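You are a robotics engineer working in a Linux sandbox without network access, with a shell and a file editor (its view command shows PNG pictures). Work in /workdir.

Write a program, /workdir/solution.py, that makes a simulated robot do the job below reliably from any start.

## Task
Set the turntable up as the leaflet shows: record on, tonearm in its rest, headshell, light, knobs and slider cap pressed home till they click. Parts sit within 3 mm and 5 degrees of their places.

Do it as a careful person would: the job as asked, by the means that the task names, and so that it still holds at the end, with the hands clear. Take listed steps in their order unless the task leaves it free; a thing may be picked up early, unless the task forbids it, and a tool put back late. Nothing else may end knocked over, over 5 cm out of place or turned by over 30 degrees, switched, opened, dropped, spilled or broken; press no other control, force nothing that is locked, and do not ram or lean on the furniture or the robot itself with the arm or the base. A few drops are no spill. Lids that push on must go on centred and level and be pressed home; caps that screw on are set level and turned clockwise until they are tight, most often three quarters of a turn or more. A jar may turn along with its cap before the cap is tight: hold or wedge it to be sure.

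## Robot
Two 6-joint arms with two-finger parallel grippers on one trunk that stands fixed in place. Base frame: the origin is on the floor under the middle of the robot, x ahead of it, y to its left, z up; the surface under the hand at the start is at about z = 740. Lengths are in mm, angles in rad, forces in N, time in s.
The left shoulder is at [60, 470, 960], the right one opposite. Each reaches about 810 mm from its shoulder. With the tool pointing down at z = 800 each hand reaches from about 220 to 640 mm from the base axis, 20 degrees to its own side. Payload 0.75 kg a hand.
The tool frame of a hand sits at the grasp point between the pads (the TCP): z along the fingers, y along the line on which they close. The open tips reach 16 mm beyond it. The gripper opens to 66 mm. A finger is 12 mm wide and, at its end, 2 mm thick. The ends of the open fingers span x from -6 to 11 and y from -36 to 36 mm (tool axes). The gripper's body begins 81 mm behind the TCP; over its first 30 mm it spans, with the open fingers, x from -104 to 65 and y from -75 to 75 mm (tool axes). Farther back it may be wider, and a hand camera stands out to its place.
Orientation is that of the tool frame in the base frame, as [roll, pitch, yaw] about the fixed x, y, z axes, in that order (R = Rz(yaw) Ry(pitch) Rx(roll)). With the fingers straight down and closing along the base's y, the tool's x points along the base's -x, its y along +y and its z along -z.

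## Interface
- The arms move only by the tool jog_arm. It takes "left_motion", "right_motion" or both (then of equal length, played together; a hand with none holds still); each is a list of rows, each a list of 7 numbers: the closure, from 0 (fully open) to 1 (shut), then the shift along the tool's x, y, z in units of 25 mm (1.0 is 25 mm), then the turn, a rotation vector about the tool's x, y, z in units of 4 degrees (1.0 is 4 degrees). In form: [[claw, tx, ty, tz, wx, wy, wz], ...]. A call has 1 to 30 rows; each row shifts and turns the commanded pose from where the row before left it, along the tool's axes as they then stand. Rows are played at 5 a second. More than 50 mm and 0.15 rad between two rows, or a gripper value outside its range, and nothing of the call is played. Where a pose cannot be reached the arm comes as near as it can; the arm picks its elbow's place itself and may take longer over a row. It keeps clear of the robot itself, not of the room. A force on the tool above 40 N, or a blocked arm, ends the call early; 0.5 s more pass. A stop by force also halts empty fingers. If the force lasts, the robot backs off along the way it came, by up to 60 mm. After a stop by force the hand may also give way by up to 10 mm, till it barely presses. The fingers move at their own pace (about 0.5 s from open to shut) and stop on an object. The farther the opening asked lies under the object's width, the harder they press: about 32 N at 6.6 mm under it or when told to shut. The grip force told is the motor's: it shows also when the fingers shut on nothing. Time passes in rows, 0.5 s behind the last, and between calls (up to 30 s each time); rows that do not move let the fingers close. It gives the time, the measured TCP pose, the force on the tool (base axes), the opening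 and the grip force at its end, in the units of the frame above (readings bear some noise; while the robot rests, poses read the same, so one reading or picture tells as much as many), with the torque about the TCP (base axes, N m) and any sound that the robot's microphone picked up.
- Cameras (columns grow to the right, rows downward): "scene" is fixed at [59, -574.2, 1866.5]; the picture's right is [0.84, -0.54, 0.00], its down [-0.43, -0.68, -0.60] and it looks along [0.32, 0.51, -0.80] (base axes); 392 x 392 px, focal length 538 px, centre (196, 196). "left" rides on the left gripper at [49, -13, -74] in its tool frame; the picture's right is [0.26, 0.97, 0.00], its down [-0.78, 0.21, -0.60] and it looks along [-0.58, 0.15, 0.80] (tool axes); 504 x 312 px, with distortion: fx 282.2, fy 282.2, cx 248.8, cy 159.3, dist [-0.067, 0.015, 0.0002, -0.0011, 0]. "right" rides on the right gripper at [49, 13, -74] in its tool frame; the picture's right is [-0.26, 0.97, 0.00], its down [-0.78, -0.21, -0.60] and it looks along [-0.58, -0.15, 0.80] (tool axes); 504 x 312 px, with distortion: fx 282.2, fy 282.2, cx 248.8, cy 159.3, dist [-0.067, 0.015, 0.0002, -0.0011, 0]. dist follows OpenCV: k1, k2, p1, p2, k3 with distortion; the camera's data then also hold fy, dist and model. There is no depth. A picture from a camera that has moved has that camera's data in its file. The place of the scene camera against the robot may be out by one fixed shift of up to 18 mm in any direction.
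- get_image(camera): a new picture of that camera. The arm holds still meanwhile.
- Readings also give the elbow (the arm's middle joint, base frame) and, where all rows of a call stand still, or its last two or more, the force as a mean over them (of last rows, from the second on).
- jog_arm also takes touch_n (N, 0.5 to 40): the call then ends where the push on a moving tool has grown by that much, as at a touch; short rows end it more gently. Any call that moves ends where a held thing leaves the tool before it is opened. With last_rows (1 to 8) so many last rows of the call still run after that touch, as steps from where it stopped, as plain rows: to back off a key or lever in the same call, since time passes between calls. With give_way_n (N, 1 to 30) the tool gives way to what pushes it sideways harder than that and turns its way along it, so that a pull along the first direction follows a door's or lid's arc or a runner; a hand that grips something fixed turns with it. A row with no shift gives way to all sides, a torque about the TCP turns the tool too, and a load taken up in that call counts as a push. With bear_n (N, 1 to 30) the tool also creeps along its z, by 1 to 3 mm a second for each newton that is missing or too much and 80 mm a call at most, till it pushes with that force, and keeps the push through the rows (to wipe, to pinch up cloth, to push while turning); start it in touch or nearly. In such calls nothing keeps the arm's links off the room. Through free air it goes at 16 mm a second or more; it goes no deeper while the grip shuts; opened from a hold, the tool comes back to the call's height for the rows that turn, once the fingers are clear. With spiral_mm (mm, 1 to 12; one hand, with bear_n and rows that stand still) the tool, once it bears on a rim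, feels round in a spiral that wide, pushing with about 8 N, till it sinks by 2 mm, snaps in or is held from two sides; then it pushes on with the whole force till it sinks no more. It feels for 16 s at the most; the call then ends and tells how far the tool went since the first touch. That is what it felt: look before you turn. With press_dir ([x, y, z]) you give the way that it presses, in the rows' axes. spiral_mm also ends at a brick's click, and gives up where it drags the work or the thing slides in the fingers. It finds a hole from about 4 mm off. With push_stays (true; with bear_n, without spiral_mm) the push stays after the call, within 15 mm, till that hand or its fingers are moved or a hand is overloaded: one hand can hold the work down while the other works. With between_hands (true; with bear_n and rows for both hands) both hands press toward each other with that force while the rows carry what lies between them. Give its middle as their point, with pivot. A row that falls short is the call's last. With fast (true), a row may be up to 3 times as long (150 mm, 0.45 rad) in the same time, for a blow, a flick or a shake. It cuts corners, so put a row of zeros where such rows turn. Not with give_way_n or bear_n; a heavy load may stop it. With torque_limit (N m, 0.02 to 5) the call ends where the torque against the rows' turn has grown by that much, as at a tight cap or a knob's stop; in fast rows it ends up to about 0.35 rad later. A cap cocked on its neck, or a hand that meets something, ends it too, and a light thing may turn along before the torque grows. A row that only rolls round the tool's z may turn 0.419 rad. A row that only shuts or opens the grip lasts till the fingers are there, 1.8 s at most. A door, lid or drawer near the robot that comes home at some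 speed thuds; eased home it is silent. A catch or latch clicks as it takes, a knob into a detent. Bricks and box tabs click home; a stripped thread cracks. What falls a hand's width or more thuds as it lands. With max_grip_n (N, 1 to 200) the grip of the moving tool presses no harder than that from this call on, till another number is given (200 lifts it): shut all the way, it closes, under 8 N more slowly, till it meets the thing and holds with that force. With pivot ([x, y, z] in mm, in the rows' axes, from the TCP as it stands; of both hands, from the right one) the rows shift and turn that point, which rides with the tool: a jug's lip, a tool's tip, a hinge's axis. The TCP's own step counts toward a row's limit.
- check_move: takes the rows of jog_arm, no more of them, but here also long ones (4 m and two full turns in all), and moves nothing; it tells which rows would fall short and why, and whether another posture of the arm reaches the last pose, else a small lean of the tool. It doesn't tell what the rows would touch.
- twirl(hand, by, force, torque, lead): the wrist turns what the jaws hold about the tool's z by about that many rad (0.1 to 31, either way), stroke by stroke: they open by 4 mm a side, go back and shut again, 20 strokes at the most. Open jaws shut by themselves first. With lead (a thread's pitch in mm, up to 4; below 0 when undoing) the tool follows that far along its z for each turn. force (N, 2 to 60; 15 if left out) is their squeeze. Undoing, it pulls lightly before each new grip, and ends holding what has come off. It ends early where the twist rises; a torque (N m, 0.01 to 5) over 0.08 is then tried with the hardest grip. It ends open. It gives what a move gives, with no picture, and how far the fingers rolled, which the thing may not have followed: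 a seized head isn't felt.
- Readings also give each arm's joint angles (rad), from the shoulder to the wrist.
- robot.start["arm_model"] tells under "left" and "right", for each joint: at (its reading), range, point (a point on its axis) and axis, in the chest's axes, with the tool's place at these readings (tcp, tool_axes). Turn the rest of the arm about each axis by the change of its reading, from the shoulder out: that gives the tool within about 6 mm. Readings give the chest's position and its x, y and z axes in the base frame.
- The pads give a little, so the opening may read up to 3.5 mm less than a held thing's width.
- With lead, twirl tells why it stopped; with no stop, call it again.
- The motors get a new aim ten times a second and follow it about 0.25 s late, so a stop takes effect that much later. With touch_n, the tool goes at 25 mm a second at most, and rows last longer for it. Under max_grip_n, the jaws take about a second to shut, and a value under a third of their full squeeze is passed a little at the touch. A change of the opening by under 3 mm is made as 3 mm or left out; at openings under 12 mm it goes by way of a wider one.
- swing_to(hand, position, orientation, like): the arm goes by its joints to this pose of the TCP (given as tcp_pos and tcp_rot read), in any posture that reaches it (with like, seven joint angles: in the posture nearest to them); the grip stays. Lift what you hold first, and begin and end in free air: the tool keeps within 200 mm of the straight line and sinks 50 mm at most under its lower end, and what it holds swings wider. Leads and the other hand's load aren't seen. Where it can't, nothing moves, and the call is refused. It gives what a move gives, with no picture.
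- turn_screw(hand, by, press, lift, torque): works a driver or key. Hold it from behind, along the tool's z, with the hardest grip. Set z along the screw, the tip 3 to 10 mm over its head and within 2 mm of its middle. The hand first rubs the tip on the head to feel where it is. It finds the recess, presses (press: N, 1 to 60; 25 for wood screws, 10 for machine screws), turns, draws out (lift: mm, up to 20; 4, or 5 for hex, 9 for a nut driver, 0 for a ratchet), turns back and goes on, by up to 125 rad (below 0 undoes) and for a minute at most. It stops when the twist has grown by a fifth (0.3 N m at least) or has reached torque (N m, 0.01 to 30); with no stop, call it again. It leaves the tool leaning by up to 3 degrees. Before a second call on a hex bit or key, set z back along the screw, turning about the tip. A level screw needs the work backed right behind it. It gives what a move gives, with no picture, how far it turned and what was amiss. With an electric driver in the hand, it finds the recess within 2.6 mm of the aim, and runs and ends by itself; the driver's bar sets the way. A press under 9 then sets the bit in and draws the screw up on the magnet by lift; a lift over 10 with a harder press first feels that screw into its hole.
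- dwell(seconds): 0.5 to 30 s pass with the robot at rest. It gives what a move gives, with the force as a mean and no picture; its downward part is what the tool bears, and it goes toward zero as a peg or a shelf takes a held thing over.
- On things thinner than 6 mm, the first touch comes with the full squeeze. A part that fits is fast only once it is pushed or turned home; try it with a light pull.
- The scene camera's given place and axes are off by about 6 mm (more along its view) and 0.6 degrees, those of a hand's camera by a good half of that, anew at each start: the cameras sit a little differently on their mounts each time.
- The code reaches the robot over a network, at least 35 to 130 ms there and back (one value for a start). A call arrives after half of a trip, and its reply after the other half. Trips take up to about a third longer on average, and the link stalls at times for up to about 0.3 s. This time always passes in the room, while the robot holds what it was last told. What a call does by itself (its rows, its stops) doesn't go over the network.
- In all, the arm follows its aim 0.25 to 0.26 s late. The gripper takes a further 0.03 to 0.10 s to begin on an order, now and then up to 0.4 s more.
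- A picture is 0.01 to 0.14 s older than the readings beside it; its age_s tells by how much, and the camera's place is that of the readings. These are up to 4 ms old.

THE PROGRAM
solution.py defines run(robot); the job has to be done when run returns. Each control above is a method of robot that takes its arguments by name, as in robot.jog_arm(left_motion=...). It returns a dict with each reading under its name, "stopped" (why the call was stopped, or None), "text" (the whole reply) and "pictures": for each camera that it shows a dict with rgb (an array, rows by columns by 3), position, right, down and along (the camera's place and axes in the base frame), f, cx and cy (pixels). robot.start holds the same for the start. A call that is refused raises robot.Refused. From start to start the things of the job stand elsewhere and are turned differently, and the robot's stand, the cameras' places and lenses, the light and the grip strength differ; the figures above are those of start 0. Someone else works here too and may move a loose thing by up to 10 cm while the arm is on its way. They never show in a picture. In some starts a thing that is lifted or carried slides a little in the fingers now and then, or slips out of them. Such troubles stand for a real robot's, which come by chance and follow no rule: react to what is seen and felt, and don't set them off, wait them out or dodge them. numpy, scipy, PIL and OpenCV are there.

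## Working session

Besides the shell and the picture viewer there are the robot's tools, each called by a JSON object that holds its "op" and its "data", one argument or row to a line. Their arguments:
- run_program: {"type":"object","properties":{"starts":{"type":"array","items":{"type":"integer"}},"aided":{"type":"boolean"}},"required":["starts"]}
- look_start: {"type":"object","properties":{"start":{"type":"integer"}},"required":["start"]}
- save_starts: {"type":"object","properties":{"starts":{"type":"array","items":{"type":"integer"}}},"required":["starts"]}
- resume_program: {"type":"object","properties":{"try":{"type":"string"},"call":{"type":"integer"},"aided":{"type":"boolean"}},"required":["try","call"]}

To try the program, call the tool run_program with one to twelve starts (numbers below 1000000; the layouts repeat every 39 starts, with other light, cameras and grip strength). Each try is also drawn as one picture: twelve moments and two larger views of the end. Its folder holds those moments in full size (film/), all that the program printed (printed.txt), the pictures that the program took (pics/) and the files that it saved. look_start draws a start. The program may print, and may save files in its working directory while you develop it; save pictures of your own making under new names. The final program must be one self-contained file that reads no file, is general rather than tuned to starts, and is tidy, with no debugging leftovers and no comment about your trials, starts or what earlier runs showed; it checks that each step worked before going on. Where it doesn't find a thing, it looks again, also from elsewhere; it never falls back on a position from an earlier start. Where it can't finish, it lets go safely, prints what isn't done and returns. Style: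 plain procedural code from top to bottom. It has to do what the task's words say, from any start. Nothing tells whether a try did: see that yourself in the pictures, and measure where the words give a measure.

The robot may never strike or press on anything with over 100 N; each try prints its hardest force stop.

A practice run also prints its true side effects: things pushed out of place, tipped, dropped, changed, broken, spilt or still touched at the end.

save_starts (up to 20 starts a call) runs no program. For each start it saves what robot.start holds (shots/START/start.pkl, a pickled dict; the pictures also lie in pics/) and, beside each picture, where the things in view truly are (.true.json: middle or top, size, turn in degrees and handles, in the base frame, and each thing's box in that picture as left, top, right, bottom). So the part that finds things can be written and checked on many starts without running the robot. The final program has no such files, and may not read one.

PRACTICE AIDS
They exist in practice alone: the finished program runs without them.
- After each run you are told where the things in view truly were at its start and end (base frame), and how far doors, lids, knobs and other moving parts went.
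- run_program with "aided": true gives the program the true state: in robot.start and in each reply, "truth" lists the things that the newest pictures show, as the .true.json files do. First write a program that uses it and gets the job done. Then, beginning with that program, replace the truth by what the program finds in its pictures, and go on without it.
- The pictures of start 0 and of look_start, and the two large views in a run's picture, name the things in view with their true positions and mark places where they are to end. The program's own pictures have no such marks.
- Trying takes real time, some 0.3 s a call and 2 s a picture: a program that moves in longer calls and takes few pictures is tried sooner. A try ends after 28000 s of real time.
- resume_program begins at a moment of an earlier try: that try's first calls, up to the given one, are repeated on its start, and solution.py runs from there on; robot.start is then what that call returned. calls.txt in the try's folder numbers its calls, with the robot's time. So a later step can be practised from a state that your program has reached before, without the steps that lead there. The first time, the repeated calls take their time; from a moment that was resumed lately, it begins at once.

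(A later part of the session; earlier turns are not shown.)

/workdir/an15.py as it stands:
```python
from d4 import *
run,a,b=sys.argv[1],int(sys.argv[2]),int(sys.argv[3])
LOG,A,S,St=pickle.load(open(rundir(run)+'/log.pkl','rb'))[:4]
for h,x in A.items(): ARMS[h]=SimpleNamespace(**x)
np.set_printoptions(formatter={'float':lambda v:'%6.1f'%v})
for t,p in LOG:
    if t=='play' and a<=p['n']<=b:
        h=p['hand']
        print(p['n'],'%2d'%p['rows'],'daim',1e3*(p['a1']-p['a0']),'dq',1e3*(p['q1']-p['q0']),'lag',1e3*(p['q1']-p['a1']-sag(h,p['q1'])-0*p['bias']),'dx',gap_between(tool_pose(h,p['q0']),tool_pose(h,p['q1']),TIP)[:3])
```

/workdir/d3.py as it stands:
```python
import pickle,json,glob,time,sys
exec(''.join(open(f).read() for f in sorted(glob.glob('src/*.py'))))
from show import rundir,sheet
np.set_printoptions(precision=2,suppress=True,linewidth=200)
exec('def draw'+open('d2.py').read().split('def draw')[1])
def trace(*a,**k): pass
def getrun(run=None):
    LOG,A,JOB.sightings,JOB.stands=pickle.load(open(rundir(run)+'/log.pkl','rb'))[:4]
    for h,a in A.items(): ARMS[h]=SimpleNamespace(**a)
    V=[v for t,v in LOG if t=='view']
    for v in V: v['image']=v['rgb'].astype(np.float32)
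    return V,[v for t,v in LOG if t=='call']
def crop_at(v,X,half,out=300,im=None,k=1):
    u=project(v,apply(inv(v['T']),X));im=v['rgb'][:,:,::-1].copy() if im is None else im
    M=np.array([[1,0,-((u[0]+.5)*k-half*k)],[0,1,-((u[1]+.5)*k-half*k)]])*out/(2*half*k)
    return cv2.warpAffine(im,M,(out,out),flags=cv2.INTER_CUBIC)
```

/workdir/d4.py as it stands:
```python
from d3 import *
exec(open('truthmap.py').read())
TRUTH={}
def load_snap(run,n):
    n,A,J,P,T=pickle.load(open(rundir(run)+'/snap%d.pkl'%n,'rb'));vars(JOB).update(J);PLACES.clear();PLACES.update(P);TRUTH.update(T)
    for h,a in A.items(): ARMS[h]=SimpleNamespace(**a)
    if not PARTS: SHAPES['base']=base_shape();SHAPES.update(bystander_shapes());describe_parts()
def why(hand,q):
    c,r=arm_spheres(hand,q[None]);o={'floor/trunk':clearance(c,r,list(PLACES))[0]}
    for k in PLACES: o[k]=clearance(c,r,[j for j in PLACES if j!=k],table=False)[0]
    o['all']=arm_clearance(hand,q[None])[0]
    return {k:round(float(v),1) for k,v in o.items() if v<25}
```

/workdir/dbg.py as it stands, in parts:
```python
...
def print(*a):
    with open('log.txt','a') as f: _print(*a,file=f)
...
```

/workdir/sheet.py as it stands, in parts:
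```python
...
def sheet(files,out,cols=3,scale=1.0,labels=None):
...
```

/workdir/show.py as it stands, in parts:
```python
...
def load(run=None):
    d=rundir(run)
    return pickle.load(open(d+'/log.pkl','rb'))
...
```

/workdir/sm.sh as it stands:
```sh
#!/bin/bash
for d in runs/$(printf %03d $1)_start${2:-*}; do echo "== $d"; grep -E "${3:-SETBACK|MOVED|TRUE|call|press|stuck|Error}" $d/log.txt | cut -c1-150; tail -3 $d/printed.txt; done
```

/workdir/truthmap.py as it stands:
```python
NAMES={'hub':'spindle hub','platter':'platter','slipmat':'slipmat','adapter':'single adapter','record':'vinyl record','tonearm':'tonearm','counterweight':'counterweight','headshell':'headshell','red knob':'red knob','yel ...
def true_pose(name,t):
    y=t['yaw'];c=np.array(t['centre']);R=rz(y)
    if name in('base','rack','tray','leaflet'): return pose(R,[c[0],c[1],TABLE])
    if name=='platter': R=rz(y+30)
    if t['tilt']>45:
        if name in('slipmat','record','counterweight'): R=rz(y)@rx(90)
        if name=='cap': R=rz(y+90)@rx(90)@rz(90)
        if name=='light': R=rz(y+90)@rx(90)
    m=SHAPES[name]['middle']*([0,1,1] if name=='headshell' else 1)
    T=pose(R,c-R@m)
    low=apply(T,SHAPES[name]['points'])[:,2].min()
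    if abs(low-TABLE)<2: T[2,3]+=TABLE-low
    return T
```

```bash
cd /workdir && for f in $(ls runs/035_start1/snap*.pkl | sort -V); do echo -n "$(stat -c '%y' $f | cut -c12-19) $(basename $f) "; n=$(basename $f .pkl | cut -c5-); sed -n "${n}p" runs/035_start1/calls.txt | cut -c1-80; done; sed -n 195,225p runs/035_start1/calls.txt | cut -c1-100; ls runs/035_start1/pics | head -5; ls -l --time-style=full-iso runs/035_start1/pics/*.png | cut -c30-100 | sed -n 30,50p
```

```text
19:22:57 snap76.pkl 76 83.9 s get_image
19:23:23 snap108.pkl 108 129.2 s get_image
19:23:56 snap140.pkl 140 180.4 s get_image
19:24:29 snap172.pkl 172 234.7 s get_image
19:25:19 snap206.pkl 206 292.0 s get_image
19:26:02 snap246.pkl 246 344.6 s get_image
19:26:52 snap277.pkl 277 394.8 s get_image
19:27:43 snap318.pkl 318 448.1 s get_image
19:29:25 snap352.pkl 352 511.7 s get_image
19:30:19 snap382.pkl 382 554.6 s get_image
19:31:38 snap416.pkl 416 612.4 s get_image
19:32:50 snap447.pkl 447 662.6 s get_image
19:33:37 snap485.pkl 485 713.4 s get_image
19:46:11 snap540.pkl 540 873.5 s get_image
195 269.2 s jog_arm
196 271.0 s jog_arm
197 272.8 s jog_arm
198 279.4 s jog_arm
199 281.1 s jog_arm
200 282.7 s jog_arm
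201 284.3 s jog_arm
202 285.8 s jog_arm
203 287.8 s jog_arm
204 289.2 s jog_arm
205 291.9 s jog_arm
206 292.0 s get_image
207 293.9 s jog_arm
208 295.0 s swing_to
209 296.0 s swing_to
210 297.2 s jog_arm
211 297.2 s get_image
212 299.3 s jog_arm
213 301.3 s jog_arm
214 302.7 s jog_arm
215 305.5 s jog_arm
216 305.5 s get_image
217 307.4 s swing_to
218 308.6 s swing_to
219 309.9 s swing_to
220 311.2 s swing_to
221 312.3 s swing_to
222 313.6 s swing_to
223 314.8 s jog_arm
224 316.6 s jog_arm
225 318.6 s swing_to
000_left.json
000_left.png
000_right.json
000_right.png
000_scene.json
68 1970-01-01 00:00:00.000000000 +0000 runs/035_start1/pics/113_right.p
45 1970-01-01 00:00:00.000000000 +0000 runs/035_start1/pics/129_right.p
76 1970-01-01 00:00:00.000000000 +0000 runs/035_start1/pics/136_left.pn
16 1970-01-01 00:00:00.000000000 +0000 runs/035_start1/pics/142_left.pn
33 1970-01-01 00:00:00.000000000 +0000 runs/035_start1/pics/146_left.pn
72 1970-01-01 00:00:00.000000000 +0000 runs/035_start1/pics/148_left.pn
95 1970-01-01 00:00:00.000000000 +0000 runs/035_start1/pics/166_left.pn
32 1970-01-01 00:00:00.000000000 +0000 runs/035_start1/pics/172_left.pn
60 1970-01-01 00:00:00.000000000 +0000 runs/035_start1/pics/179_left.pn
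61 1970-01-01 00:00:00.000000000 +0000 runs/035_start1/pics/188_right.p
69 1970-01-01 00:00:00.000000000 +0000 runs/035_start1/pics/194_right.p
17 1970-01-01 00:00:00.000000000 +0000 runs/035_start1/pics/199_right.p
61 1970-01-01 00:00:00.000000000 +0000 runs/035_start1/pics/203_right.p
92 1970-01-01 00:00:00.000000000 +0000 runs/035_start1/pics/212_left.pn
83 1970-01-01 00:00:00.000000000 +0000 runs/035_start1/pics/218_left.pn
27 1970-01-01 00:00:00.000000000 +0000 runs/035_start1/pics/222_left.pn
35 1970-01-01 00:00:00.000000000 +0000 runs/035_start1/pics/224_left.pn
94 1970-01-01 00:00:00.000000000 +0000 runs/035_start1/pics/241_left.pn
52 1970-01-01 00:00:00.000000000 +0000 runs/035_start1/pics/246_left.pn
61 1970-01-01 00:00:00.000000000 +0000 runs/035_start1/pics/252_left.pn
43 1970-01-01 00:00:00.000000000 +0000 runs/035_start1/pics/268_right.p
```

```bash
cd /workdir && ./sm.sh 35 3 "SETBACK|MOVED|TRUE|press|Error|PLAN|width" | head -90; ./sm.sh 35 5 "SETBACK|MOVED|Error|PLAN|press"; tail -12 runs/035_start5/log.txt | cut -c1-160
```

```text
== runs/035_start3
  73   85 PLAN hub 1.6 L30/30(cam below)
  81   98 shut width 34.9 wanted 36 miss [0.7 0.4 -0.3 0.1 0.1 0.3]
  83  100 PLAN hub 0.8 L30/30(cam below)
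 103  129 press n 5.0 left -0.2 miss [-0.5 0.2 0.2 0.1 0.2 -0.1] force [6.5 -5.7 5.8]
     TRUE hub [ 0.3  -0.32 -1.75] tilt 0 yaw 21
 107  135 PLAN platter 3.2 L22/22(cam above)
 116  148 shut width 55.6 wanted 55.4 miss [-0.0 1.1 0.2 0.0 -0.2 0.1]
 118  150 PLAN platter 1.3 L23/23(cam above)
 136  178 press n 5.0 left 1.2 miss [-0.1 -0.7 -1.2 -0.0 0.2 -0.0] force [-3.9 3.3 7.9]
     TRUE platter [ 0.25  0.68 -1.5 ] tilt 0 yaw -140
 140  184 PLAN slipmat 3.4 L10/84(cam above)
 149  200 shut width 0.8 wanted 2 miss [0.3 -0.2 0.4 0.0 -0.2 0.1]
 151  203 PLAN slipmat 3.3 L84/84(cam above)
     TRUE slipmat [-0.7  -0.37 -1.  ] tilt 0 yaw 129
 175  244 PLAN adapter 3.0 L22/22(cam below)
 184  260 shut width 35.5 wanted 37.4 miss [-0.6 3.2 -0.8 0.6 -0.0 -0.0]
 186  262 PLAN adapter 1.7 L23/23(cam below)
 205  294 press n 5.0 left 1.4 miss [1.1 -0.6 -1.4 -0.0 -0.1 -0.0] force [1.2 -1.5 2.6]
     TRUE adapter [ 0.25  0.68 -1.  ] tilt 0 yaw -30
 209  300 PLAN record 3.8 L30/84(cam below)
 219  315 shut width 0.6 wanted 2 miss [0.4 0.9 0.0 0.2 0.1 0.2]
 221  318 PLAN record 2.9 L82/82(cam above)
SETBACK a swing was refused: it found no way there; nothing moved
width 0.6
     TRUE record [-188.09  136.01   61.  ] tilt 120 yaw -35
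     TRUE record [-266.35  138.92  -48.  ] tilt 165 yaw -16
 237  339 PLAN record inf 
SETBACK no plan
     TRUE record [-266.35  138.92  -48.  ] tilt 165 yaw -16
 248  352 PLAN record inf 
SETBACK no plan
     TRUE record [-266.35  138.92  -48.  ] tilt 165 yaw -16
 259  365 PLAN record inf 
SETBACK no plan
     TRUE record [-266.35  138.92  -48.  ] tilt 165 yaw -16
 270  378 PLAN tonearm 1.6 R22/22(cam above)
 278  393 shut width 27.1 wanted 28 miss [-1.4 0.1 -0.1 -0.3 0.4 -0.2]
 280  395 PLAN tonearm 1.1 R22/22(cam above)
 304  428 press n 5.0 left -0.3 miss [-0.3 -0.6 0.3 -0.2 0.3 0.0] force [3.3 2.6 6.0]
     TRUE tonearm [-0.23  0.56 -2.35] tilt 90 yaw 0
 308  435 PLAN counterweight 3.3 R30/36(cam above)
 319  450 shut width 26.9 wanted 28 miss [-0.1 -0.2 -0.2 -0.1 0.2 0.2]
 321  452 PLAN counterweight 1.2 R36/36(cam above)
     TRUE counterweight [-0.11  2.14 -2.8 ] tilt 88 yaw -1
 367  535 PLAN headshell 0.6 R0/0(cam above)
 375  547 shut width 15.3 wanted 18 miss [0.1 0.4 1.1 0.1 -0.1 -0.1]
 377  549 PLAN headshell 0.3 R1/1(cam below)
     MOVED 397 turntable base [ 3. -2.  0.] turn 2 tilt 0
     MOVED 397 slipmat [ 2. -2.  0.] turn 1 tilt 0
     MOVED 397 tonearm [ 6. -1.  0.] turn 1 tilt 85
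     MOVED 397 counterweight [4. 0. 0.] turn 1 tilt 85
 398  595 press n 15.0 left -6.8 miss [-7.0 5.9 -5.2 -0.3 0.7 0.6] force [-20.7 -6.7 -0.5]
     MOVED 399 tonearm [ 0.  1. -4.] turn -3 tilt 90
     MOVED 399 counterweight [-2. -2.  1.] turn 0 tilt 90
     TRUE headshell [-1.79 -0.88 -3.33] tilt 92 yaw -2
 402  602 PLAN red knob 1.3 R15/15(cam above)
 411  615 shut width 19.9 wanted 21 miss [-0.9 0.3 -0.3 -0.0 0.2 0.0]
 413  618 PLAN red knob 0.9 R15/15(cam above)
SETBACK blocked
 436  679 PLAN red knob 0.9 R15/15(cam above)
SETBACK blocked
 464  745 PLAN red knob 1.0 R14/14(cam above)
SETBACK blocked
 485  860 PLAN red knob 1.0 R14/14(cam above)
SETBACK blocked
width 19.7
     TRUE red knob [ -0.05 -10.79  19.6 ] tilt 1 yaw -80
     TRUE red knob [  0.11 -19.79  -2.4 ] tilt 90 yaw -1
 518  933 PLAN yellow knob 0.9 R7/7(cam below)
 528  949 shut width 19.7 wanted 21 miss [1.1 1.6 0.8 -0.0 0.1 -0.1]
 530  951 PLAN yellow knob 0.9 R8/8(cam below)
SETBACK blocked
 556 1016 PLAN yellow knob 0.8 R8/8(cam below)
SETBACK blocked
 575 1070 PLAN yellow knob 0.8 R8/8(cam below)
SETBACK blocked
 594 1125 PLAN yellow knob 0.9 R8/8(cam below)
SETBACK blocked
width 19.9
     TRUE yellow knob [ 0.79 -8.79 23.6 ] tilt 1 yaw 157
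     TRUE yellow knob [  0.17 -30.8   -2.4 ] tilt 86 yaw 179
 626 1197 PLAN blue knob 0.7 R0/0(cam above)
 637 1213 shut width 19.5 wanted 21 miss [0.2 0.9 -0.3 0.0 -0.1 0.1]
 639 1215 PLAN blue knob 0.4 R1/1(cam below)
SETBACK blocked
 660 1274 PLAN blue knob 0.4 R1/1(cam below)
SETBACK blocked
 683 1334 PLAN blue knob 0.4 R1/1(cam below)
SETBACK blocked
== runs/035_start5
  73   80 PLAN hub 3.0 L45/45(cam below)
  83   95 PLAN hub 1.6 L45/45(cam below)
  99  123 press n 5.0 left 0.3 miss [0.0 0.5 -0.3 0.1 0.1 -0.1] force [-2.8 2.8 7.4]
 103  129 PLAN platter 4.6 L45/45(cam below)
 114  145 PLAN platter 1.7 L45/45(cam below)
 132  175 press n 5.0 left 1.5 miss [0.4 -0.4 -1.5 -0.1 -0.2 0.1] force [-19.9 19.3 12.0]
 136  182 PLAN slipmat 3.9 L20/84(cam below)
     MOVED 149 vinyl record [-4.  5.  0.] turn -1 tilt 91
 151  202 PLAN slipmat 3.5 L84/84(cam above)
 184  251 PLAN adapter 4.4 R30/30(cam above)
 197  272 PLAN adapter 1.7 R30/30(cam above)
 213  299 press n 5.0 left 0.4 miss [1.1 -1.0 -0.4 -0.1 -0.1 0.2] force [-4.3 -2.3 6.8]
 217  305 PLAN record 4.2 L30/84(cam below)
 228  322 PLAN record 3.0 L83/83(cam below)
 247  349 PLAN tonearm 4.2 R15/15(cam above)+R37/37(cam above)
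 258  365 PLAN tonearm 3.7 R15/15(cam above)+R37/37(cam above)
 268  379 PLAN tonearm 3.3 R37/37(cam above)
 280  394 PLAN tonearm 2.0 R36/36(cam above)
 296  429 press n 5.0 left -1.8 miss [1.1 -0.0 1.8 0.2 -0.0 0.3] force [-4.8 -8.0 7.7]
 300  435 PLAN counterweight 1.8 R22/37(cam below)
 311  450 PLAN counterweight 1.3 R33/33(cam below)
 331  487 PLAN headshell 17.3 R0/0(cam above)+L45/45(cam below)
 344  505 PLAN headshell 17.4 R0/0(cam above)+L45/45(cam below)
 354  519 PLAN headshell 16.7 L45/45(cam below)
SETBACK the headshell isn't where it was
 374  545 PLAN headshell inf 
SETBACK no plan
 385  558 PLAN headshell inf 
SETBACK no plan
 396  571 PLAN headshell inf 
SETBACK no plan
 407  584 PLAN red knob 0.7 L7/7(cam above)
 417  597 PLAN red knob 0.4 L7/7(cam above)
 434  620 press n 12.5 left 1.2 miss [-0.2 -0.4 -1.2 -0.1 -0.2 -0.2] force [0.9 -0.0 12.2]
 438  626 PLAN yellow knob 1.7 R0/0(cam above)+L7/7(cam below)
 448  642 PLAN yellow knob 1.5 R1/1(cam below)+L7/7(cam below)
 458  656 PLAN yellow knob 0.8 L8/7(cam below)
 471  675 PLAN yellow knob 0.6 L9/9(cam below)
 488  698 press n 17.5 left 1.3 miss [-0.7 -0.2 -1.3 0.0 0.1 -0.1] force [7.8 -3.7 16.4]
 492  704 PLAN blue knob 2.4 L30/30(cam above)
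 502  718 PLAN blue knob 1.0 L30/30(cam above)
 516  737 press n 10.0 left 1.5 miss [0.0 0.0 -1.5 0.0 -0.1 -0.0] force [-1.9 0.6 12.1]
 520  743 PLAN cap 5.9 L0/0(cam above)+L30/60(cam below)
 531  761 PLAN cap 5.1 L1/1(cam below)+L30/60(cam below)
 541  777 PLAN cap 4.5 L30/60(cam below)
 550  789 PLAN cap 3.0 L60/60(cam below)
 565  810 press n 10.0 left 0.7 miss [-0.0 0.2 -0.7 -0.1 -0.3 -0.0] force [-5.0 3.0 12.7]
 569  816 PLAN light 5.4 R0/0(cam above)+L30/60(cam below)
 579  832 PLAN light 5.8 R1/1(cam below)+L30/60(cam below)
 589  848 PLAN light 3.5 L29/60(cam below)
 601  865 PLAN light 2.4 L61/61(cam below)
 599  863 shut width 12.2 wanted 13.7 miss [-1.0 0.4 0.2 0.3 0.1 -0.1]
 601  865 light v112 support 0.81 count 103 surprise 1.5
 601  865 hold change [0.5 -0.4 -0.7 0.8 0.9 -1.0]
 601  865 PLAN light 2.4 L61/61(cam below)
 605  871 base v113 support 0.42 count 12 surprise 0.5
 607  873 light v114 support 0.91 count 81 surprise 1.2
 607  873 hold change [-0.5 -0.1 1.0 -0.0 3.4 0.5]
 607  873 base v114 support 0.53 count 15 surprise 0.3
 609  876 close miss [-0.6 -0.1 -0.4 -0.1 -0.1 -0.0]
 610  878 stuck goal 6.9 left 11.4 miss [-0.8 0.1 0.0 0.1 0.4 -0.1]
 612  904 stuck goal 1.2 left 7.2 miss [-0.8 1.8 0.0 0.3 0.5 0.3]
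 614  928 stuck goal 0.2 left 6.2 miss [-0.9 1.7 0.0 0.5 0.5 0.2]
```

```bash
cd /workdir && sed -n '/PLAN headshell 0.6/,/PLAN yellow/p' runs/035_start3/log.txt | cut -c1-150 | head -64; echo; sed -n '/PLAN headshell/,/SETBACK/p' runs/035_start2/log.txt | cut -c1-150 | head -32; tail -3 runs/035_start5/calls.txt
```

```text
 367  535 PLAN headshell 0.6 R0/0(cam above)
 372  542 headshell v69 support 0.93 count 143 surprise 1.6
 374  546 settled miss [0.3 0.5 0.9 0.1 -0.1 -0.1]
 375  547 shut width 15.3 wanted 18 miss [0.1 0.4 1.1 0.1 -0.1 -0.1]
 377  549 headshell v70 support 0.92 count 113 surprise 1.2
 377  549 hold change [-0.1 -0.2 -0.8 1.3 0.5 0.0]
 377  549 PLAN headshell 0.3 R1/1(cam below)
 381  553 base v71 support 0.91 count 194 surprise 0.9
 383  556 headshell v72 support 0.88 count 114 surprise 0.3
 383  556 hold change [0.1 0.1 -0.3 0.2 0.4 -0.1]
 383  556 base v72 support 0.88 count 200 surprise 0.8
 383  556 tonearm v72 support 0.88 count 130 surprise 3.8
 383  556 host change [-0.4 -1.6 -3.0 -4.3 3.1 -0.4]
 387  562 close miss [1.0 0.3 -0.2 0.1 0.0 -0.0]
 388  564 stuck goal 6.5 left 9.1 miss [0.0 0.7 -0.1 -0.0 -0.1 0.0]
 390  572 stuck goal 0.2 left 6.7 miss [0.0 -1.2 1.3 0.0 -0.5 0.0]
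 392  580 stuck goal 0 left 4.8 miss [0.0 0.0 0.2 0.2 -0.4 0.1]
 393  587 in left 4.4 miss [4.4 1.2 -1.2 0.2 0.4 0.1]
     MOVED 397 turntable base [ 3. -2.  0.] turn 2 tilt 0
     MOVED 397 slipmat [ 2. -2.  0.] turn 1 tilt 0
     MOVED 397 tonearm [ 6. -1.  0.] turn 1 tilt 85
     MOVED 397 counterweight [4. 0. 0.] turn 1 tilt 85
     call 398 jog_arm heard: snap snap
 398  595 press n 15.0 left -6.8 miss [-7.0 5.9 -5.2 -0.3 0.7 0.6] force [-20.7 -6.7 -0.5]
     MOVED 399 tonearm [ 0.  1. -4.] turn -3 tilt 90
     MOVED 399 counterweight [-2. -2.  1.] turn 0 tilt 90
 402  602 base v73 support 0.55 count 282 surprise 8.0
 402  602 headshell v73 support 0.86 count 112 surprise 4.8
 402  602 result off [2.1 4.8 -1.1] tilt 3.6
     TRUE headshell [-1.79 -0.88 -3.33] tilt 92 yaw -2
SNAP 402 red knob
 402  602 PLAN red knob 1.3 R15/15(cam above)
 406  607 red knob v74 support 0.97 count 127 surprise 3.0
 410  614 settled miss [-0.6 0.4 -0.1 -0.1 0.2 -0.0]
 411  615 shut width 19.9 wanted 21 miss [-0.9 0.3 -0.3 -0.0 0.2 0.0]
 413  618 red knob v75 support 0.91 count 127 surprise 1.0
 413  618 hold change [0.1 -0.6 -0.9 -0.3 0.2 -0.0]
 413  618 PLAN red knob 0.9 R15/15(cam above)
 416  622 base v76 support 0.24 count 190 surprise 4.1
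 418  624 red knob v77 support 0.95 count 129 surprise 0.2
 418  624 hold change [-0.2 0.1 -0.3 0.2 -0.0 -0.1]
 418  624 base v77 support 0.16 count 158 surprise 2.5
 424  633 close miss [0.2 -0.2 0.3 -0.1 -0.2 -0.0]
 425  635 stuck goal 8.7 left 13.5 miss [-0.6 -0.3 0.0 -0.4 0.4 0.1]
 427  643 stuck goal 7.6 left 13.4 miss [-1.6 -0.9 0.0 -0.3 0.2 0.1]
 429  652 stuck goal 7.4 left 13.5 miss [0.3 -0.3 0.0 -0.0 -0.2 -0.1]
 431  660 stuck goal 7.6 left 13.5 miss [-2.3 -1.9 0.0 -0.5 0.4 0.1]
 433  669 stuck goal 7.6 left 13.3 miss [-0.8 -2.1 0.0 -0.4 0.2 -0.0]
 435  677 stuck goal 7.5 left 13.4 miss [-1.6 -1.5 0.0 -0.4 0.3 0.2]
SETBACK blocked
 436  679 PLAN red knob 0.9 R15/15(cam above)
 439  682 base v78 support 0.26 count 191 surprise 5.4
 441  684 red knob v79 support 0.95 count 128 surprise 0.2
 441  684 hold change [-0.0 -0.0 0.0 -0.2 0.2 -0.3]
 441  684 base v79 support 0.17 count 172 surprise 2.4
 452  698 close miss [0.1 -0.5 0.3 -0.1 -0.3 0.1]
 453  700 stuck goal 8.7 left 13.4 miss [-0.9 -1.1 0.0 -0.5 0.3 -0.1]
 455  709 stuck goal 7.5 left 13.4 miss [-0.5 -0.8 0.0 -0.3 0.4 -0.1]
 457  717 stuck goal 7.7 left 13.3 miss [-1.9 -1.6 0.0 -0.6 0.4 0.1]
 459  726 stuck goal 7.5 left 13.3 miss [-1.7 -1.6 0.0 -0.4 0.5 -0.1]
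 461  734 stuck goal 7.5 left 13.4 miss [-1.9 -2.1 0.0 -0.5 0.6 0.0]
 463  743 stuck goal 7.5 left 13.6 miss [-0.9 -1.1 0.0 -0.3 0.3 -0.1]
SETBACK blocked
 464  745 PLAN red knob 1.0 R14/14(cam above)

 337  508 PLAN headshell 1.2 R15/15(cam below)
 342  515 headshell v63 support 0.86 count 152 surprise 1.3
 347  522 settled miss [-0.5 -0.3 0.5 0.1 -0.2 0.4]
 348  524 shut width 16.8 wanted 18 miss [-1.0 -0.2 0.5 0.1 -0.2 0.3]
 350  526 headshell v64 support 0.81 count 145 surprise 1.1
 350  526 hold change [0.1 0.5 -1.0 -0.5 0.2 0.0]
 350  526 PLAN headshell 0.6 R15/15(cam below)
 354  530 base v65 support 0.86 count 203 surprise 0.9
 356  532 headshell v66 support 0.81 count 146 surprise 0.4
 356  532 hold change [0.3 -0.1 -0.3 -0.4 -0.3 0.2]
 356  532 base v66 support 0.77 count 219 surprise 1.4
 356  532 tonearm v66 support 0.95 count 152 surprise 2.9
 356  532 host change [-0.3 0.2 0.3 -2.1 0.2 -0.4]
 358  535 close miss [0.8 0.5 -0.4 0.1 0.2 0.1]
 359  537 stuck goal 6.2 left 10.1 miss [-0.1 -0.7 -0.1 0.1 -0.4 -0.2]
 361  546 stuck goal 0.6 left 6.3 miss [0.0 -0.5 1.0 0.6 -0.6 0.1]
 363  554 stuck goal 0 left 5.7 miss [0.0 -0.9 2.7 0.6 -0.9 -0.2]
 365  562 stuck goal 0 left 5.4 miss [0.0 -0.9 2.1 0.2 -0.8 -0.2]
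 367  570 stuck goal 0 left 5.0 miss [0.0 -0.7 2.1 0.4 -0.8 -0.0]
 369  578 stuck goal 0 left 4.9 miss [0.0 -0.7 1.9 0.7 -0.7 -0.3]
SETBACK blocked
 370  580 PLAN headshell 0.6 R15/15(cam below)
 373  582 base v67 support 0.83 count 202 surprise 0.8
 375  585 headshell v68 support 0.84 count 144 surprise 0.5
 375  585 hold change [0.0 -0.1 0.1 -0.2 -0.3 0.6]
 375  585 base v68 support 0.82 count 219 surprise 1.2
 375  585 tonearm v68 support 0.97 count 152 surprise 2.4
 375  585 host change [-0.3 0.4 0.1 -1.0 0.4 0.4]
 378  589 close miss [-0.2 0.0 0.3 0.1 -0.2 -0.1]
 379  590 stuck goal 5.3 left 10.1 miss [-0.1 -1.7 0.9 0.2 -0.5 -0.3]
 381  599 stuck goal 2.0 left 8.1 miss [-0.1 -1.7 1.3 0.3 -0.3 -0.3]
 383  607 stuck goal 0.4 left 6.0 miss [-0.1 -1.6 1.6 0.2 -0.4 -0.4]
614 927.8 s jog_arm
615 941.6 s jog_arm
616 950.2 s jog_arm
```

```bash
cd /workdir && sed -n 500,541p runs/035_start1/calls.txt | awk '{printf "%s:%s ",$1,$2}'; echo; python an15.py 035_1 503 535 | cut -c1-200;  for r in 2 3; do for f in $(ls runs/035_start$r/snap*.pkl | sort -V); do echo -n "$(stat -c '%y' $f | cut -c12-19) $(basename $f .pkl)  "; done; echo; done
```

```text
500:734.9 501:736.7 502:736.8 503:738.3 504:739.9 505:741.7 506:743.4 507:750.0 508:751.6 509:758.2 510:763.7 511:780.0 512:794.8 513:809.7 514:815.8 515:828.1 516:829.7 517:832.2 518:833.2 519:834.3 520:834.4 521:836.3 522:836.3 523:838.1 524:839.6 525:840.8 526:842.4 527:849.0 528:850.7 529:857.3 530:858.9 531:860.5 532:862.0 533:863.6 534:865.2 535:867.2 536:868.5 537:871.1 538:871.2 539:873.4 540:873.5 
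503  1 daim [   0.3   15.7  -15.6  -16.9   20.6   32.1] dq [   3.1   13.0  -15.0  -19.4   16.7   26.4] lag [  -3.4  -11.4    6.0   -2.0   -0.2   -2.7] dx [  -2.0   -0.1   -3.3]
504  2 daim [  -5.3   11.3   17.3   15.8  -13.4  -22.1] dq [   0.7   10.7    2.6    9.8   -9.5   -8.9] lag [   2.5  -12.1   -8.7   -8.0    3.7   10.5] dx [   0.0    0.5   -5.1]
505  3 daim [  -1.4   13.3    0.6    9.9   -7.7  -17.6] dq [  -1.0   10.8    0.4    9.7   -5.2  -14.2] lag [   2.9  -14.7   -8.8   -8.3    6.3   13.8] dx [   0.4    0.3   -4.3]
506  3 daim [   2.2    9.5    1.1    5.5   -5.5  -10.2] dq [  -2.5    3.5    7.2   17.9   -6.2  -22.4] lag [  -1.9  -20.7   -2.7    4.1    5.7    1.6] dx [   0.3    0.1   -1.8]
507 28 daim [   4.2  -21.1    3.5  -13.5    1.2   17.9] dq [   2.9    0.2   -1.9  -11.0   -3.6    7.5] lag [  -3.2    0.6   -8.1    6.6    0.8   -8.8] dx [  -0.2   -0.2   -1.2]
508  2 daim [  -5.0   26.1  -17.0   16.3   -3.2  -23.1] dq [  -1.8    3.9   -1.5    5.6    3.2   -4.1] lag [   0.0  -21.5    7.4   -4.1    7.2   10.2] dx [   0.2    0.2   -0.6]
509 28 daim [   5.2  -24.1   17.9  -14.1    1.0   19.1] dq [   1.2   -0.8   -0.4   -3.8   -1.6    4.7] lag [  -4.0    1.8  -10.9    6.2    4.6   -4.1] dx [  -0.0    0.0   -0.1]
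510  2 daim [  -3.5   24.1  -14.7   13.8   -1.7  -19.1] dq [  -1.1    0.4    1.9    5.0   -0.4   -4.7] lag [  -1.5  -21.9    5.8   -2.5    5.9   10.2] dx [   0.0   -0.0   -0.1]
511 28 daim [   3.5  -23.6   14.8  -13.6    1.4   18.6] dq [   2.5   -2.1   -1.4   -6.9   -2.8    6.9] lag [  -2.6   -0.3  -10.4    4.1    1.6   -1.4] dx [   0.1    0.3    0.3]
512  2 daim [  -6.7   23.6  -16.4   13.9    1.7  -18.6] dq [  -4.6    3.9    1.0   12.1    6.6  -12.1] lag [  -0.5  -20.0    7.0    2.3    6.5    5.1] dx [   0.1   -0.3   -0.2]
513 28 daim [   6.7  -25.4   16.6  -14.0   -1.6   18.9] dq [   2.2   -0.8   -3.3   -9.6   -0.2    3.2] lag [  -5.1    4.6  -13.0    6.7    7.8  -10.6] dx [  -0.1    0.0    0.0]
514  2 daim [  -1.4   25.4   -7.0   13.4   -1.7  -16.8] dq [  -1.6    1.0    1.8    6.6    0.5   -3.1] lag [  -5.2  -19.8   -4.2   -0.0   10.1    3.0] dx [   0.1    0.0   -0.1]
515 28 daim [   1.4  -25.3    7.0  -13.3    1.7   16.7] dq [   2.3   -5.4    4.2   -3.4   -6.7    1.8] lag [  -4.3    0.1   -7.0    9.9    1.7  -11.8] dx [  -0.3   -0.1    0.6]
516  2 daim [  -2.9   25.3  -18.4    9.4    1.4  -13.3] dq [  -1.7    2.7   -0.2    5.3    1.9   -3.8] lag [  -3.1  -22.5   11.3    5.8    2.2   -2.4] dx [   0.2    0.0   -0.4]
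517  7 daim [   2.5  -74.3   -5.6  -29.1   32.1   56.6] dq [   0.2  -41.1   -6.4  -31.9   28.9   49.3] lag [  -5.3   10.8   10.2    3.3   -1.2   -9.7] dx [  -0.6   -0.7   18.9]
519  0 daim [   0.0    0.0    0.0    0.0    0.0    0.0] dq [  -0.2   -0.7    0.1   -0.2    1.1   -0.2] lag [   3.4   11.2    0.8   -0.1   -2.1    0.3] dx [  -0.1   -0.1    0.3]
521  3 daim [  46.7   61.3   -8.9   36.8  -52.7  -21.8] dq [  39.5   38.2   -5.4   30.8  -50.0   -9.7] lag [  -3.8  -12.3    4.4   -6.2    0.6   12.4] dx [  -6.1   16.3  -15.8]
523  2 daim [ -17.6   19.8   20.6   38.5   15.2  -43.1] dq [  -7.4   17.3   10.7   37.6    9.2  -47.2] lag [   6.5  -14.8   -5.3   -7.0   -5.1    8.2] dx [  -2.8   -0.4   -5.5]
524  2 daim [  -0.9   12.8  -16.0    6.9  -10.4  -11.3] dq [  -2.6   14.7   -0.9   15.6   -4.1  -18.1] lag [   4.7  -13.0    9.9    1.7    1.3    1.5] dx [   1.1    0.6   -5.0]
525  1 daim [  -1.3  -23.5   16.8    0.0    0.0    0.0] dq [  -1.9   -0.5    0.3   -2.1    1.4   -0.0] lag [   4.1   10.0   -6.6   -0.5    2.6    1.5] dx [   0.3   -0.9    0.0]
526  2 daim [   8.7   35.8  -14.7    1.5   -7.4   -9.5] dq [  -0.2    7.8    0.2    9.1  -10.0  -17.0] lag [  -4.8  -18.1    8.3    7.1   -0.0   -6.1] dx [   1.5    0.7   -3.4]
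527 28 daim [   0.2  -18.7   16.9  -10.6   -1.2   14.2] dq [  -0.5   -3.5    2.1  -12.1    2.2   15.8] lag [  -5.5   -2.9   -6.5    5.6    3.4   -4.5] dx [  -0.9   -2.0   -0.1]
528  3 daim [   0.1   26.4  -17.7   15.9   -3.0  -22.4] dq [  -0.2    6.9   -2.1    7.2   -1.9  -17.8] lag [  -5.7  -22.5    9.1   -3.2    4.5    0.1] dx [   0.5    0.9   -1.9]
529 28 daim [   0.1  -23.5   18.4  -13.3    0.4   17.5] dq [   0.0    3.3    1.5    1.7   -3.5    8.6] lag [  -5.8    4.3   -7.8   11.9    0.6   -8.8] dx [  -0.0   -0.2   -1.9]
530  2 daim [  -0.0   30.7  -17.8   17.2   -4.2  -25.0] dq [  -1.3    4.9   -3.0    3.1    1.7  -10.3] lag [  -7.0  -21.5    7.1   -2.3    6.5    5.8] dx [   0.6    0.2   -1.0]
531  2 daim [   2.6    4.3    2.5   -8.2   -3.1    5.5] dq [   0.1    1.3   -0.7   -0.2    0.1   -1.5] lag [  -9.6  -24.5    3.8    5.8    9.7   -1.1] dx [  -0.0    0.0   -0.4]
532  2 daim [   2.6    4.1    3.0   -7.8   -3.5    5.7] dq [   0.7    2.5   -1.2    0.3   -0.4    0.2] lag [ -11.4  -26.1   -0.3   13.8   12.8   -6.7] dx [  -0.1    0.3   -0.9]
533  2 daim [   2.2    3.7    3.8   -7.3   -3.9    4.4] dq [   0.3    1.0   -0.8   -1.2   -0.4    5.1] lag [ -13.3  -28.9   -4.9   19.9   16.2   -6.0] dx [   0.0    0.0   -0.4]
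534  2 daim [   2.0    3.7    4.3   -6.2   -3.9    0.7] dq [   3.5    4.5    0.3   -5.4  -10.4   -0.1] lag [ -11.7  -28.2   -8.9   20.7    9.7   -6.8] dx [  -0.1    0.1   -3.6]
535  4 daim [ -12.9  -27.4   -9.1   20.2   11.1   -7.7] dq [   0.3   -0.6   -0.1   -1.8    0.5    1.9] lag [   1.5   -1.4    0.2   -1.3   -0.9    2.8] dx [  -0.2   -0.1    0.1]
19:22:57 snap73  19:23:33 snap108  19:24:13 snap147  19:25:07 snap188  19:26:11 snap230  19:27:02 snap267  19:27:51 snap299  19:28:57 snap337  19:46:48 snap441  19:47:42 snap475  19:48:19 snap505  19:48:58 snap538  19:49:35 snap569  19:51:38 snap616  
19:22:57 snap73  19:23:28 snap107  19:24:00 snap140  19:24:35 snap175  19:25:34 snap209  19:26:11 snap270  19:26:54 snap308  19:29:07 snap367  19:30:51 snap402  19:47:48 snap518  19:53:49 snap626  20:00:00 snap742  20:06:51 snap883  20:14:40 snap995  
```

```bash
cd /workdir && free -m; cat /sys/fs/cgroup/memory.max 2>/dev/null; grep -A8 REFUSED runs/035_start3/log.txt | cut -c1-420; sed -n '/PLAN headshell 17.3/,/SETBACK/p' runs/035_start5/log.txt | cut -c1-150; ls runs/035_start5 | head -30
```

```text
               total        used        free      shared  buff/cache   available
Mem:            3984         343        3438          13         423        3641
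Swap:              0           0           0
REFUSED [0.36 0.51 1.46 0.28 0.4  0.39] [ 0.5   0.55  1.66  0.16 -0.09 -0.32] [-0.1  -0.56  1.75 -0.    1.46  2.6 ] [[631.0, 230.0, 962.0], [630.0, 224.0, 953.0], [628.0, 217.0, 945.0], [625.0, 211.0, 937.0], [622.0, 204.0, 929.0], [619.0, 197.0, 921.0], [615.0, 191.0, 914.0], [610.0, 184.0, 907.0], [604.0, 177.0, 900.0]]
every row is in reach
SETBACK a swing was refused: it found no way there; nothing moved
width 0.6
     TRUE record [-188.09  136.01   61.  ] tilt 120 yaw -35
     TRUE record [-266.35  138.92  -48.  ] tilt 165 yaw -16
 237  339 PLAN record inf 
SETBACK no plan
     TRUE record [-266.35  138.92  -48.  ] tilt 165 yaw -16
 331  487 PLAN headshell 17.3 R0/0(cam above)+L45/45(cam below)
 336  494 headshell v66 support 0.92 count 147 surprise 1.6
 341  502 settled miss [0.2 -0.0 0.4 -0.0 -0.1 -0.1]
 342  503 shut width 15.3 wanted 18 miss [0.6 0.6 0.7 -0.0 0.1 -0.1]
 344  505 headshell v67 support 0.90 count 110 surprise 1.5
 344  505 hold change [0.3 0.7 -1.4 -0.3 -0.1 -0.3]
 344  505 PLAN headshell 17.4 R0/0(cam above)+L45/45(cam below)
 348  509 headshell v68 support 0.76 count 110 surprise 0.9
 348  509 hold change [0.2 0.1 -0.6 -1.0 -0.0 -0.1]
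 350  513 down miss [0.5 -0.9 0.7 -0.2 -0.1 0.1]
     call 352 jog_arm heard: thud, thud thud, thud
 354  519 headshell v69 support 0.11 count 140 surprise 0.8
 354  519 PLAN headshell 16.7 L45/45(cam below)
 361  529 headshell v70 support 0.13 count 167 surprise 2.1
SETBACK the headshell isn't where it was
calls.txt
film
film.png
log.txt
pics
printed.txt
snap103.pkl
snap136.pkl
snap184.pkl
snap217.pkl
snap247.pkl
snap300.pkl
snap331.pkl
snap407.pkl
snap438.pkl
snap492.pkl
snap520.pkl
snap569.pkl
snap73.pkl
solution.py
```

```bash
cd /workdir && python - <<'EOF'
from d4 import *
V,C=getrun('35_3')
sheet([v['rgb'][:,:,::-1].copy() for v in V[1:10]],'v/a.png',3,1,[str(v['i']) for v in V[1:10]])
EOF
```

```text
(no output)
```

View /workdir/v/a.png

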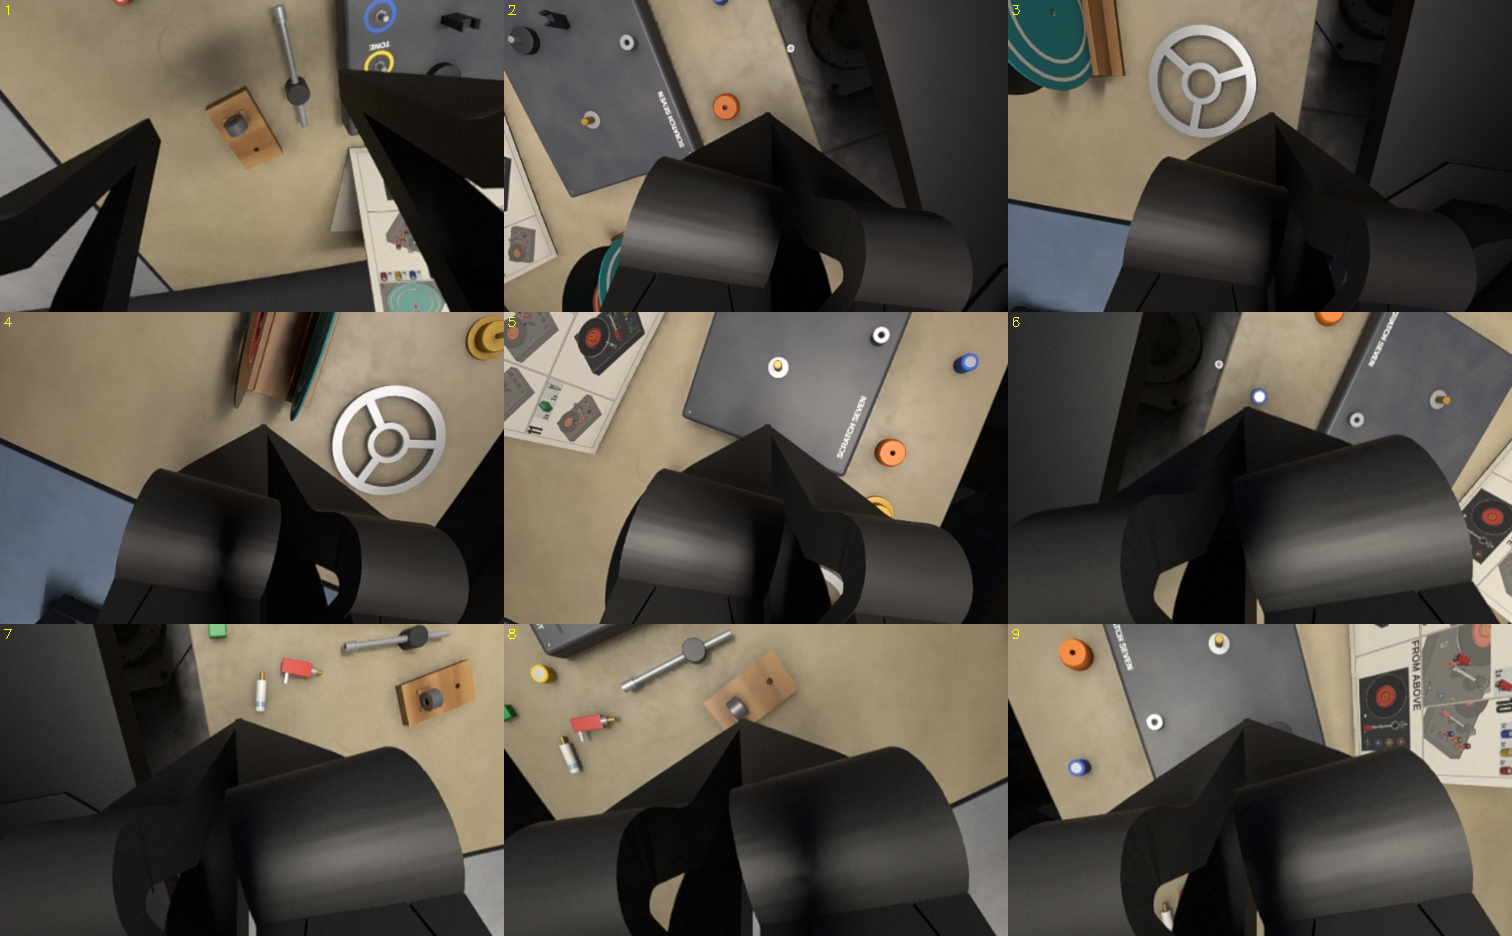

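```bash
cd /workdir && cat > an17.py <<'EOF'
from p0 import *
import collections
D=collections.defaultdict(list)
def balance(rgb):
    im=rgb.astype(np.float32);h,s,v=cv2.split(cv2.cvtColor(im,cv2.COLOR_RGB2HSV))
    m=(h>25)&(h<65)&(s>0.12)&(s<0.5)&(v>45)
    t=np.median(im[m],0)
    return im/t*np.float32([1,0.913,0.733]),t,m.mean()
TT=[]
for n in range(40):
    st=pickle.load(open(f'shots/{n}/start.pkl','rb'))
    for h in ('left','right'):
        f=glob.glob(f'shots/{n}/pics/*{h}.true.json')[0];b,t,share=balance(np.asarray(st['pictures'][h]['rgb']));hsv=cv2.cvtColor(b,cv2.COLOR_RGB2HSV)
        TT.append([*cv2.cvtColor(np.float32([[t]]),cv2.COLOR_RGB2HSV)[0,0],share])
        for th in json.load(open(f))['things']:
            l,tp,r,bt=map(int,th['box']) if 'box' in th else (0,0,0,0)
            if r-l<6 or bt-tp<6: continue
            P=hsv[max(tp,0):bt,max(l,0):r].reshape(-1,3);P=P[P[:,2]>0.25]
            if len(P)<20: continue
            k=th['name']
            if k in('platter','target light','tonearm','counterweight'): P=P[P[:,1]<=np.percentile(P[:,1],15)]
            else: P=P[P[:,1]>=np.percentile(P[:,1],65)]
            P[:,0]=(P[:,0]+30)%360-30
            D[k].append(np.median(P,0))
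for k,v in D.items(): print('%-15s'%k,len(v),*[np.percentile(np.array(v)[:,i],[5,25,50,75,95]).round([0,2,2][i]) for i in range(3)])
print(np.percentile(TT,[0,5,50,95,100],axis=0))
EOF
python an17.py
```

```text
turntable base  80 [ 39.  41.  41.  47. 212.] [0.07 0.17 0.25 0.26 0.27] [0.54 0.62 0.78 0.97 1.06]
spindle hub     26 [39. 39. 40. 40. 41.] [0.51 0.63 0.65 0.66 0.68] [0.82 0.95 1.03 1.23 1.45]
platter         40 [ 42.  55.  78.  91. 129.] [0.01 0.01 0.02 0.02 0.04] [0.91 0.95 1.   1.02 1.07]
slipmat         40 [ 27. 177. 179. 180. 182.] [0.59 0.66 0.67 0.67 0.7 ] [0.49 0.53 0.57 0.62 0.67]
vinyl record    42 [ 19.  40. 178. 180. 181.] [0.36 0.63 0.66 0.67 0.69] [0.48 0.53 0.58 0.63 0.76]
target light    34 [ 45.  52.  58.  71. 108.] [0.03 0.04 0.05 0.06 0.07] [0.89 1.26 1.45 1.59 1.68]
yellow knob     30 [44. 44. 45. 45. 46.] [0.56 0.62 0.68 0.72 0.78] [0.82 0.98 1.07 1.19 1.42]
record rack     30 [ 30.  30.  31. 176. 178.] [0.56 0.62 0.64 0.65 0.66] [0.47 0.52 0.57 0.63 0.72]
tonearm         59 [ 39.  49.  63.  84. 182.] [0.02 0.02 0.02 0.03 0.11] [0.5  0.72 0.86 0.92 1.07]
counterweight   40 [ 43. 165. 187. 204. 231.] [0.01 0.02 0.02 0.02 0.03] [0.39 0.57 0.63 0.67 0.71]
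headshell       29 [ 3.  3.  4.  5. 40.] [0.45 0.52 0.63 0.69 0.76] [0.63 1.02 1.22 1.31 1.48]
red knob        30 [5. 6. 6. 7. 8.] [0.56 0.63 0.69 0.73 0.77] [0.56 0.67 0.77 0.86 1.11]
slider cap      35 [124. 131. 132. 132. 134.] [0.49 0.56 0.61 0.65 0.68] [0.67 0.87 1.01 1.09 1.19]
parts block     42 [29. 30. 30. 30. 31.] [0.47 0.53 0.54 0.56 0.57] [0.53 0.94 0.99 1.05 1.08]
single adapter  22 [22. 23. 23. 24. 25.] [0.66 0.72 0.74 0.79 0.86] [0.72 1.   1.08 1.16 1.37]
blue knob       24 [224. 225. 225. 226. 227.] [0.42 0.47 0.53 0.58 0.64] [0.57 0.76 0.88 1.   1.24]
leaflet         10 [40. 41. 43. 43. 45.] [0.13 0.17 0.18 0.2  0.25] [0.89 0.97 1.04 1.1  1.21]
[[ 32.94   0.15 111.     0.07]
 [ 34.27   0.22 120.9    0.29]
 [ 38.26   0.27 141.     0.43]
 [ 44.69   0.32 162.05   0.53]
 [ 60.     0.33 172.     0.58]]
```

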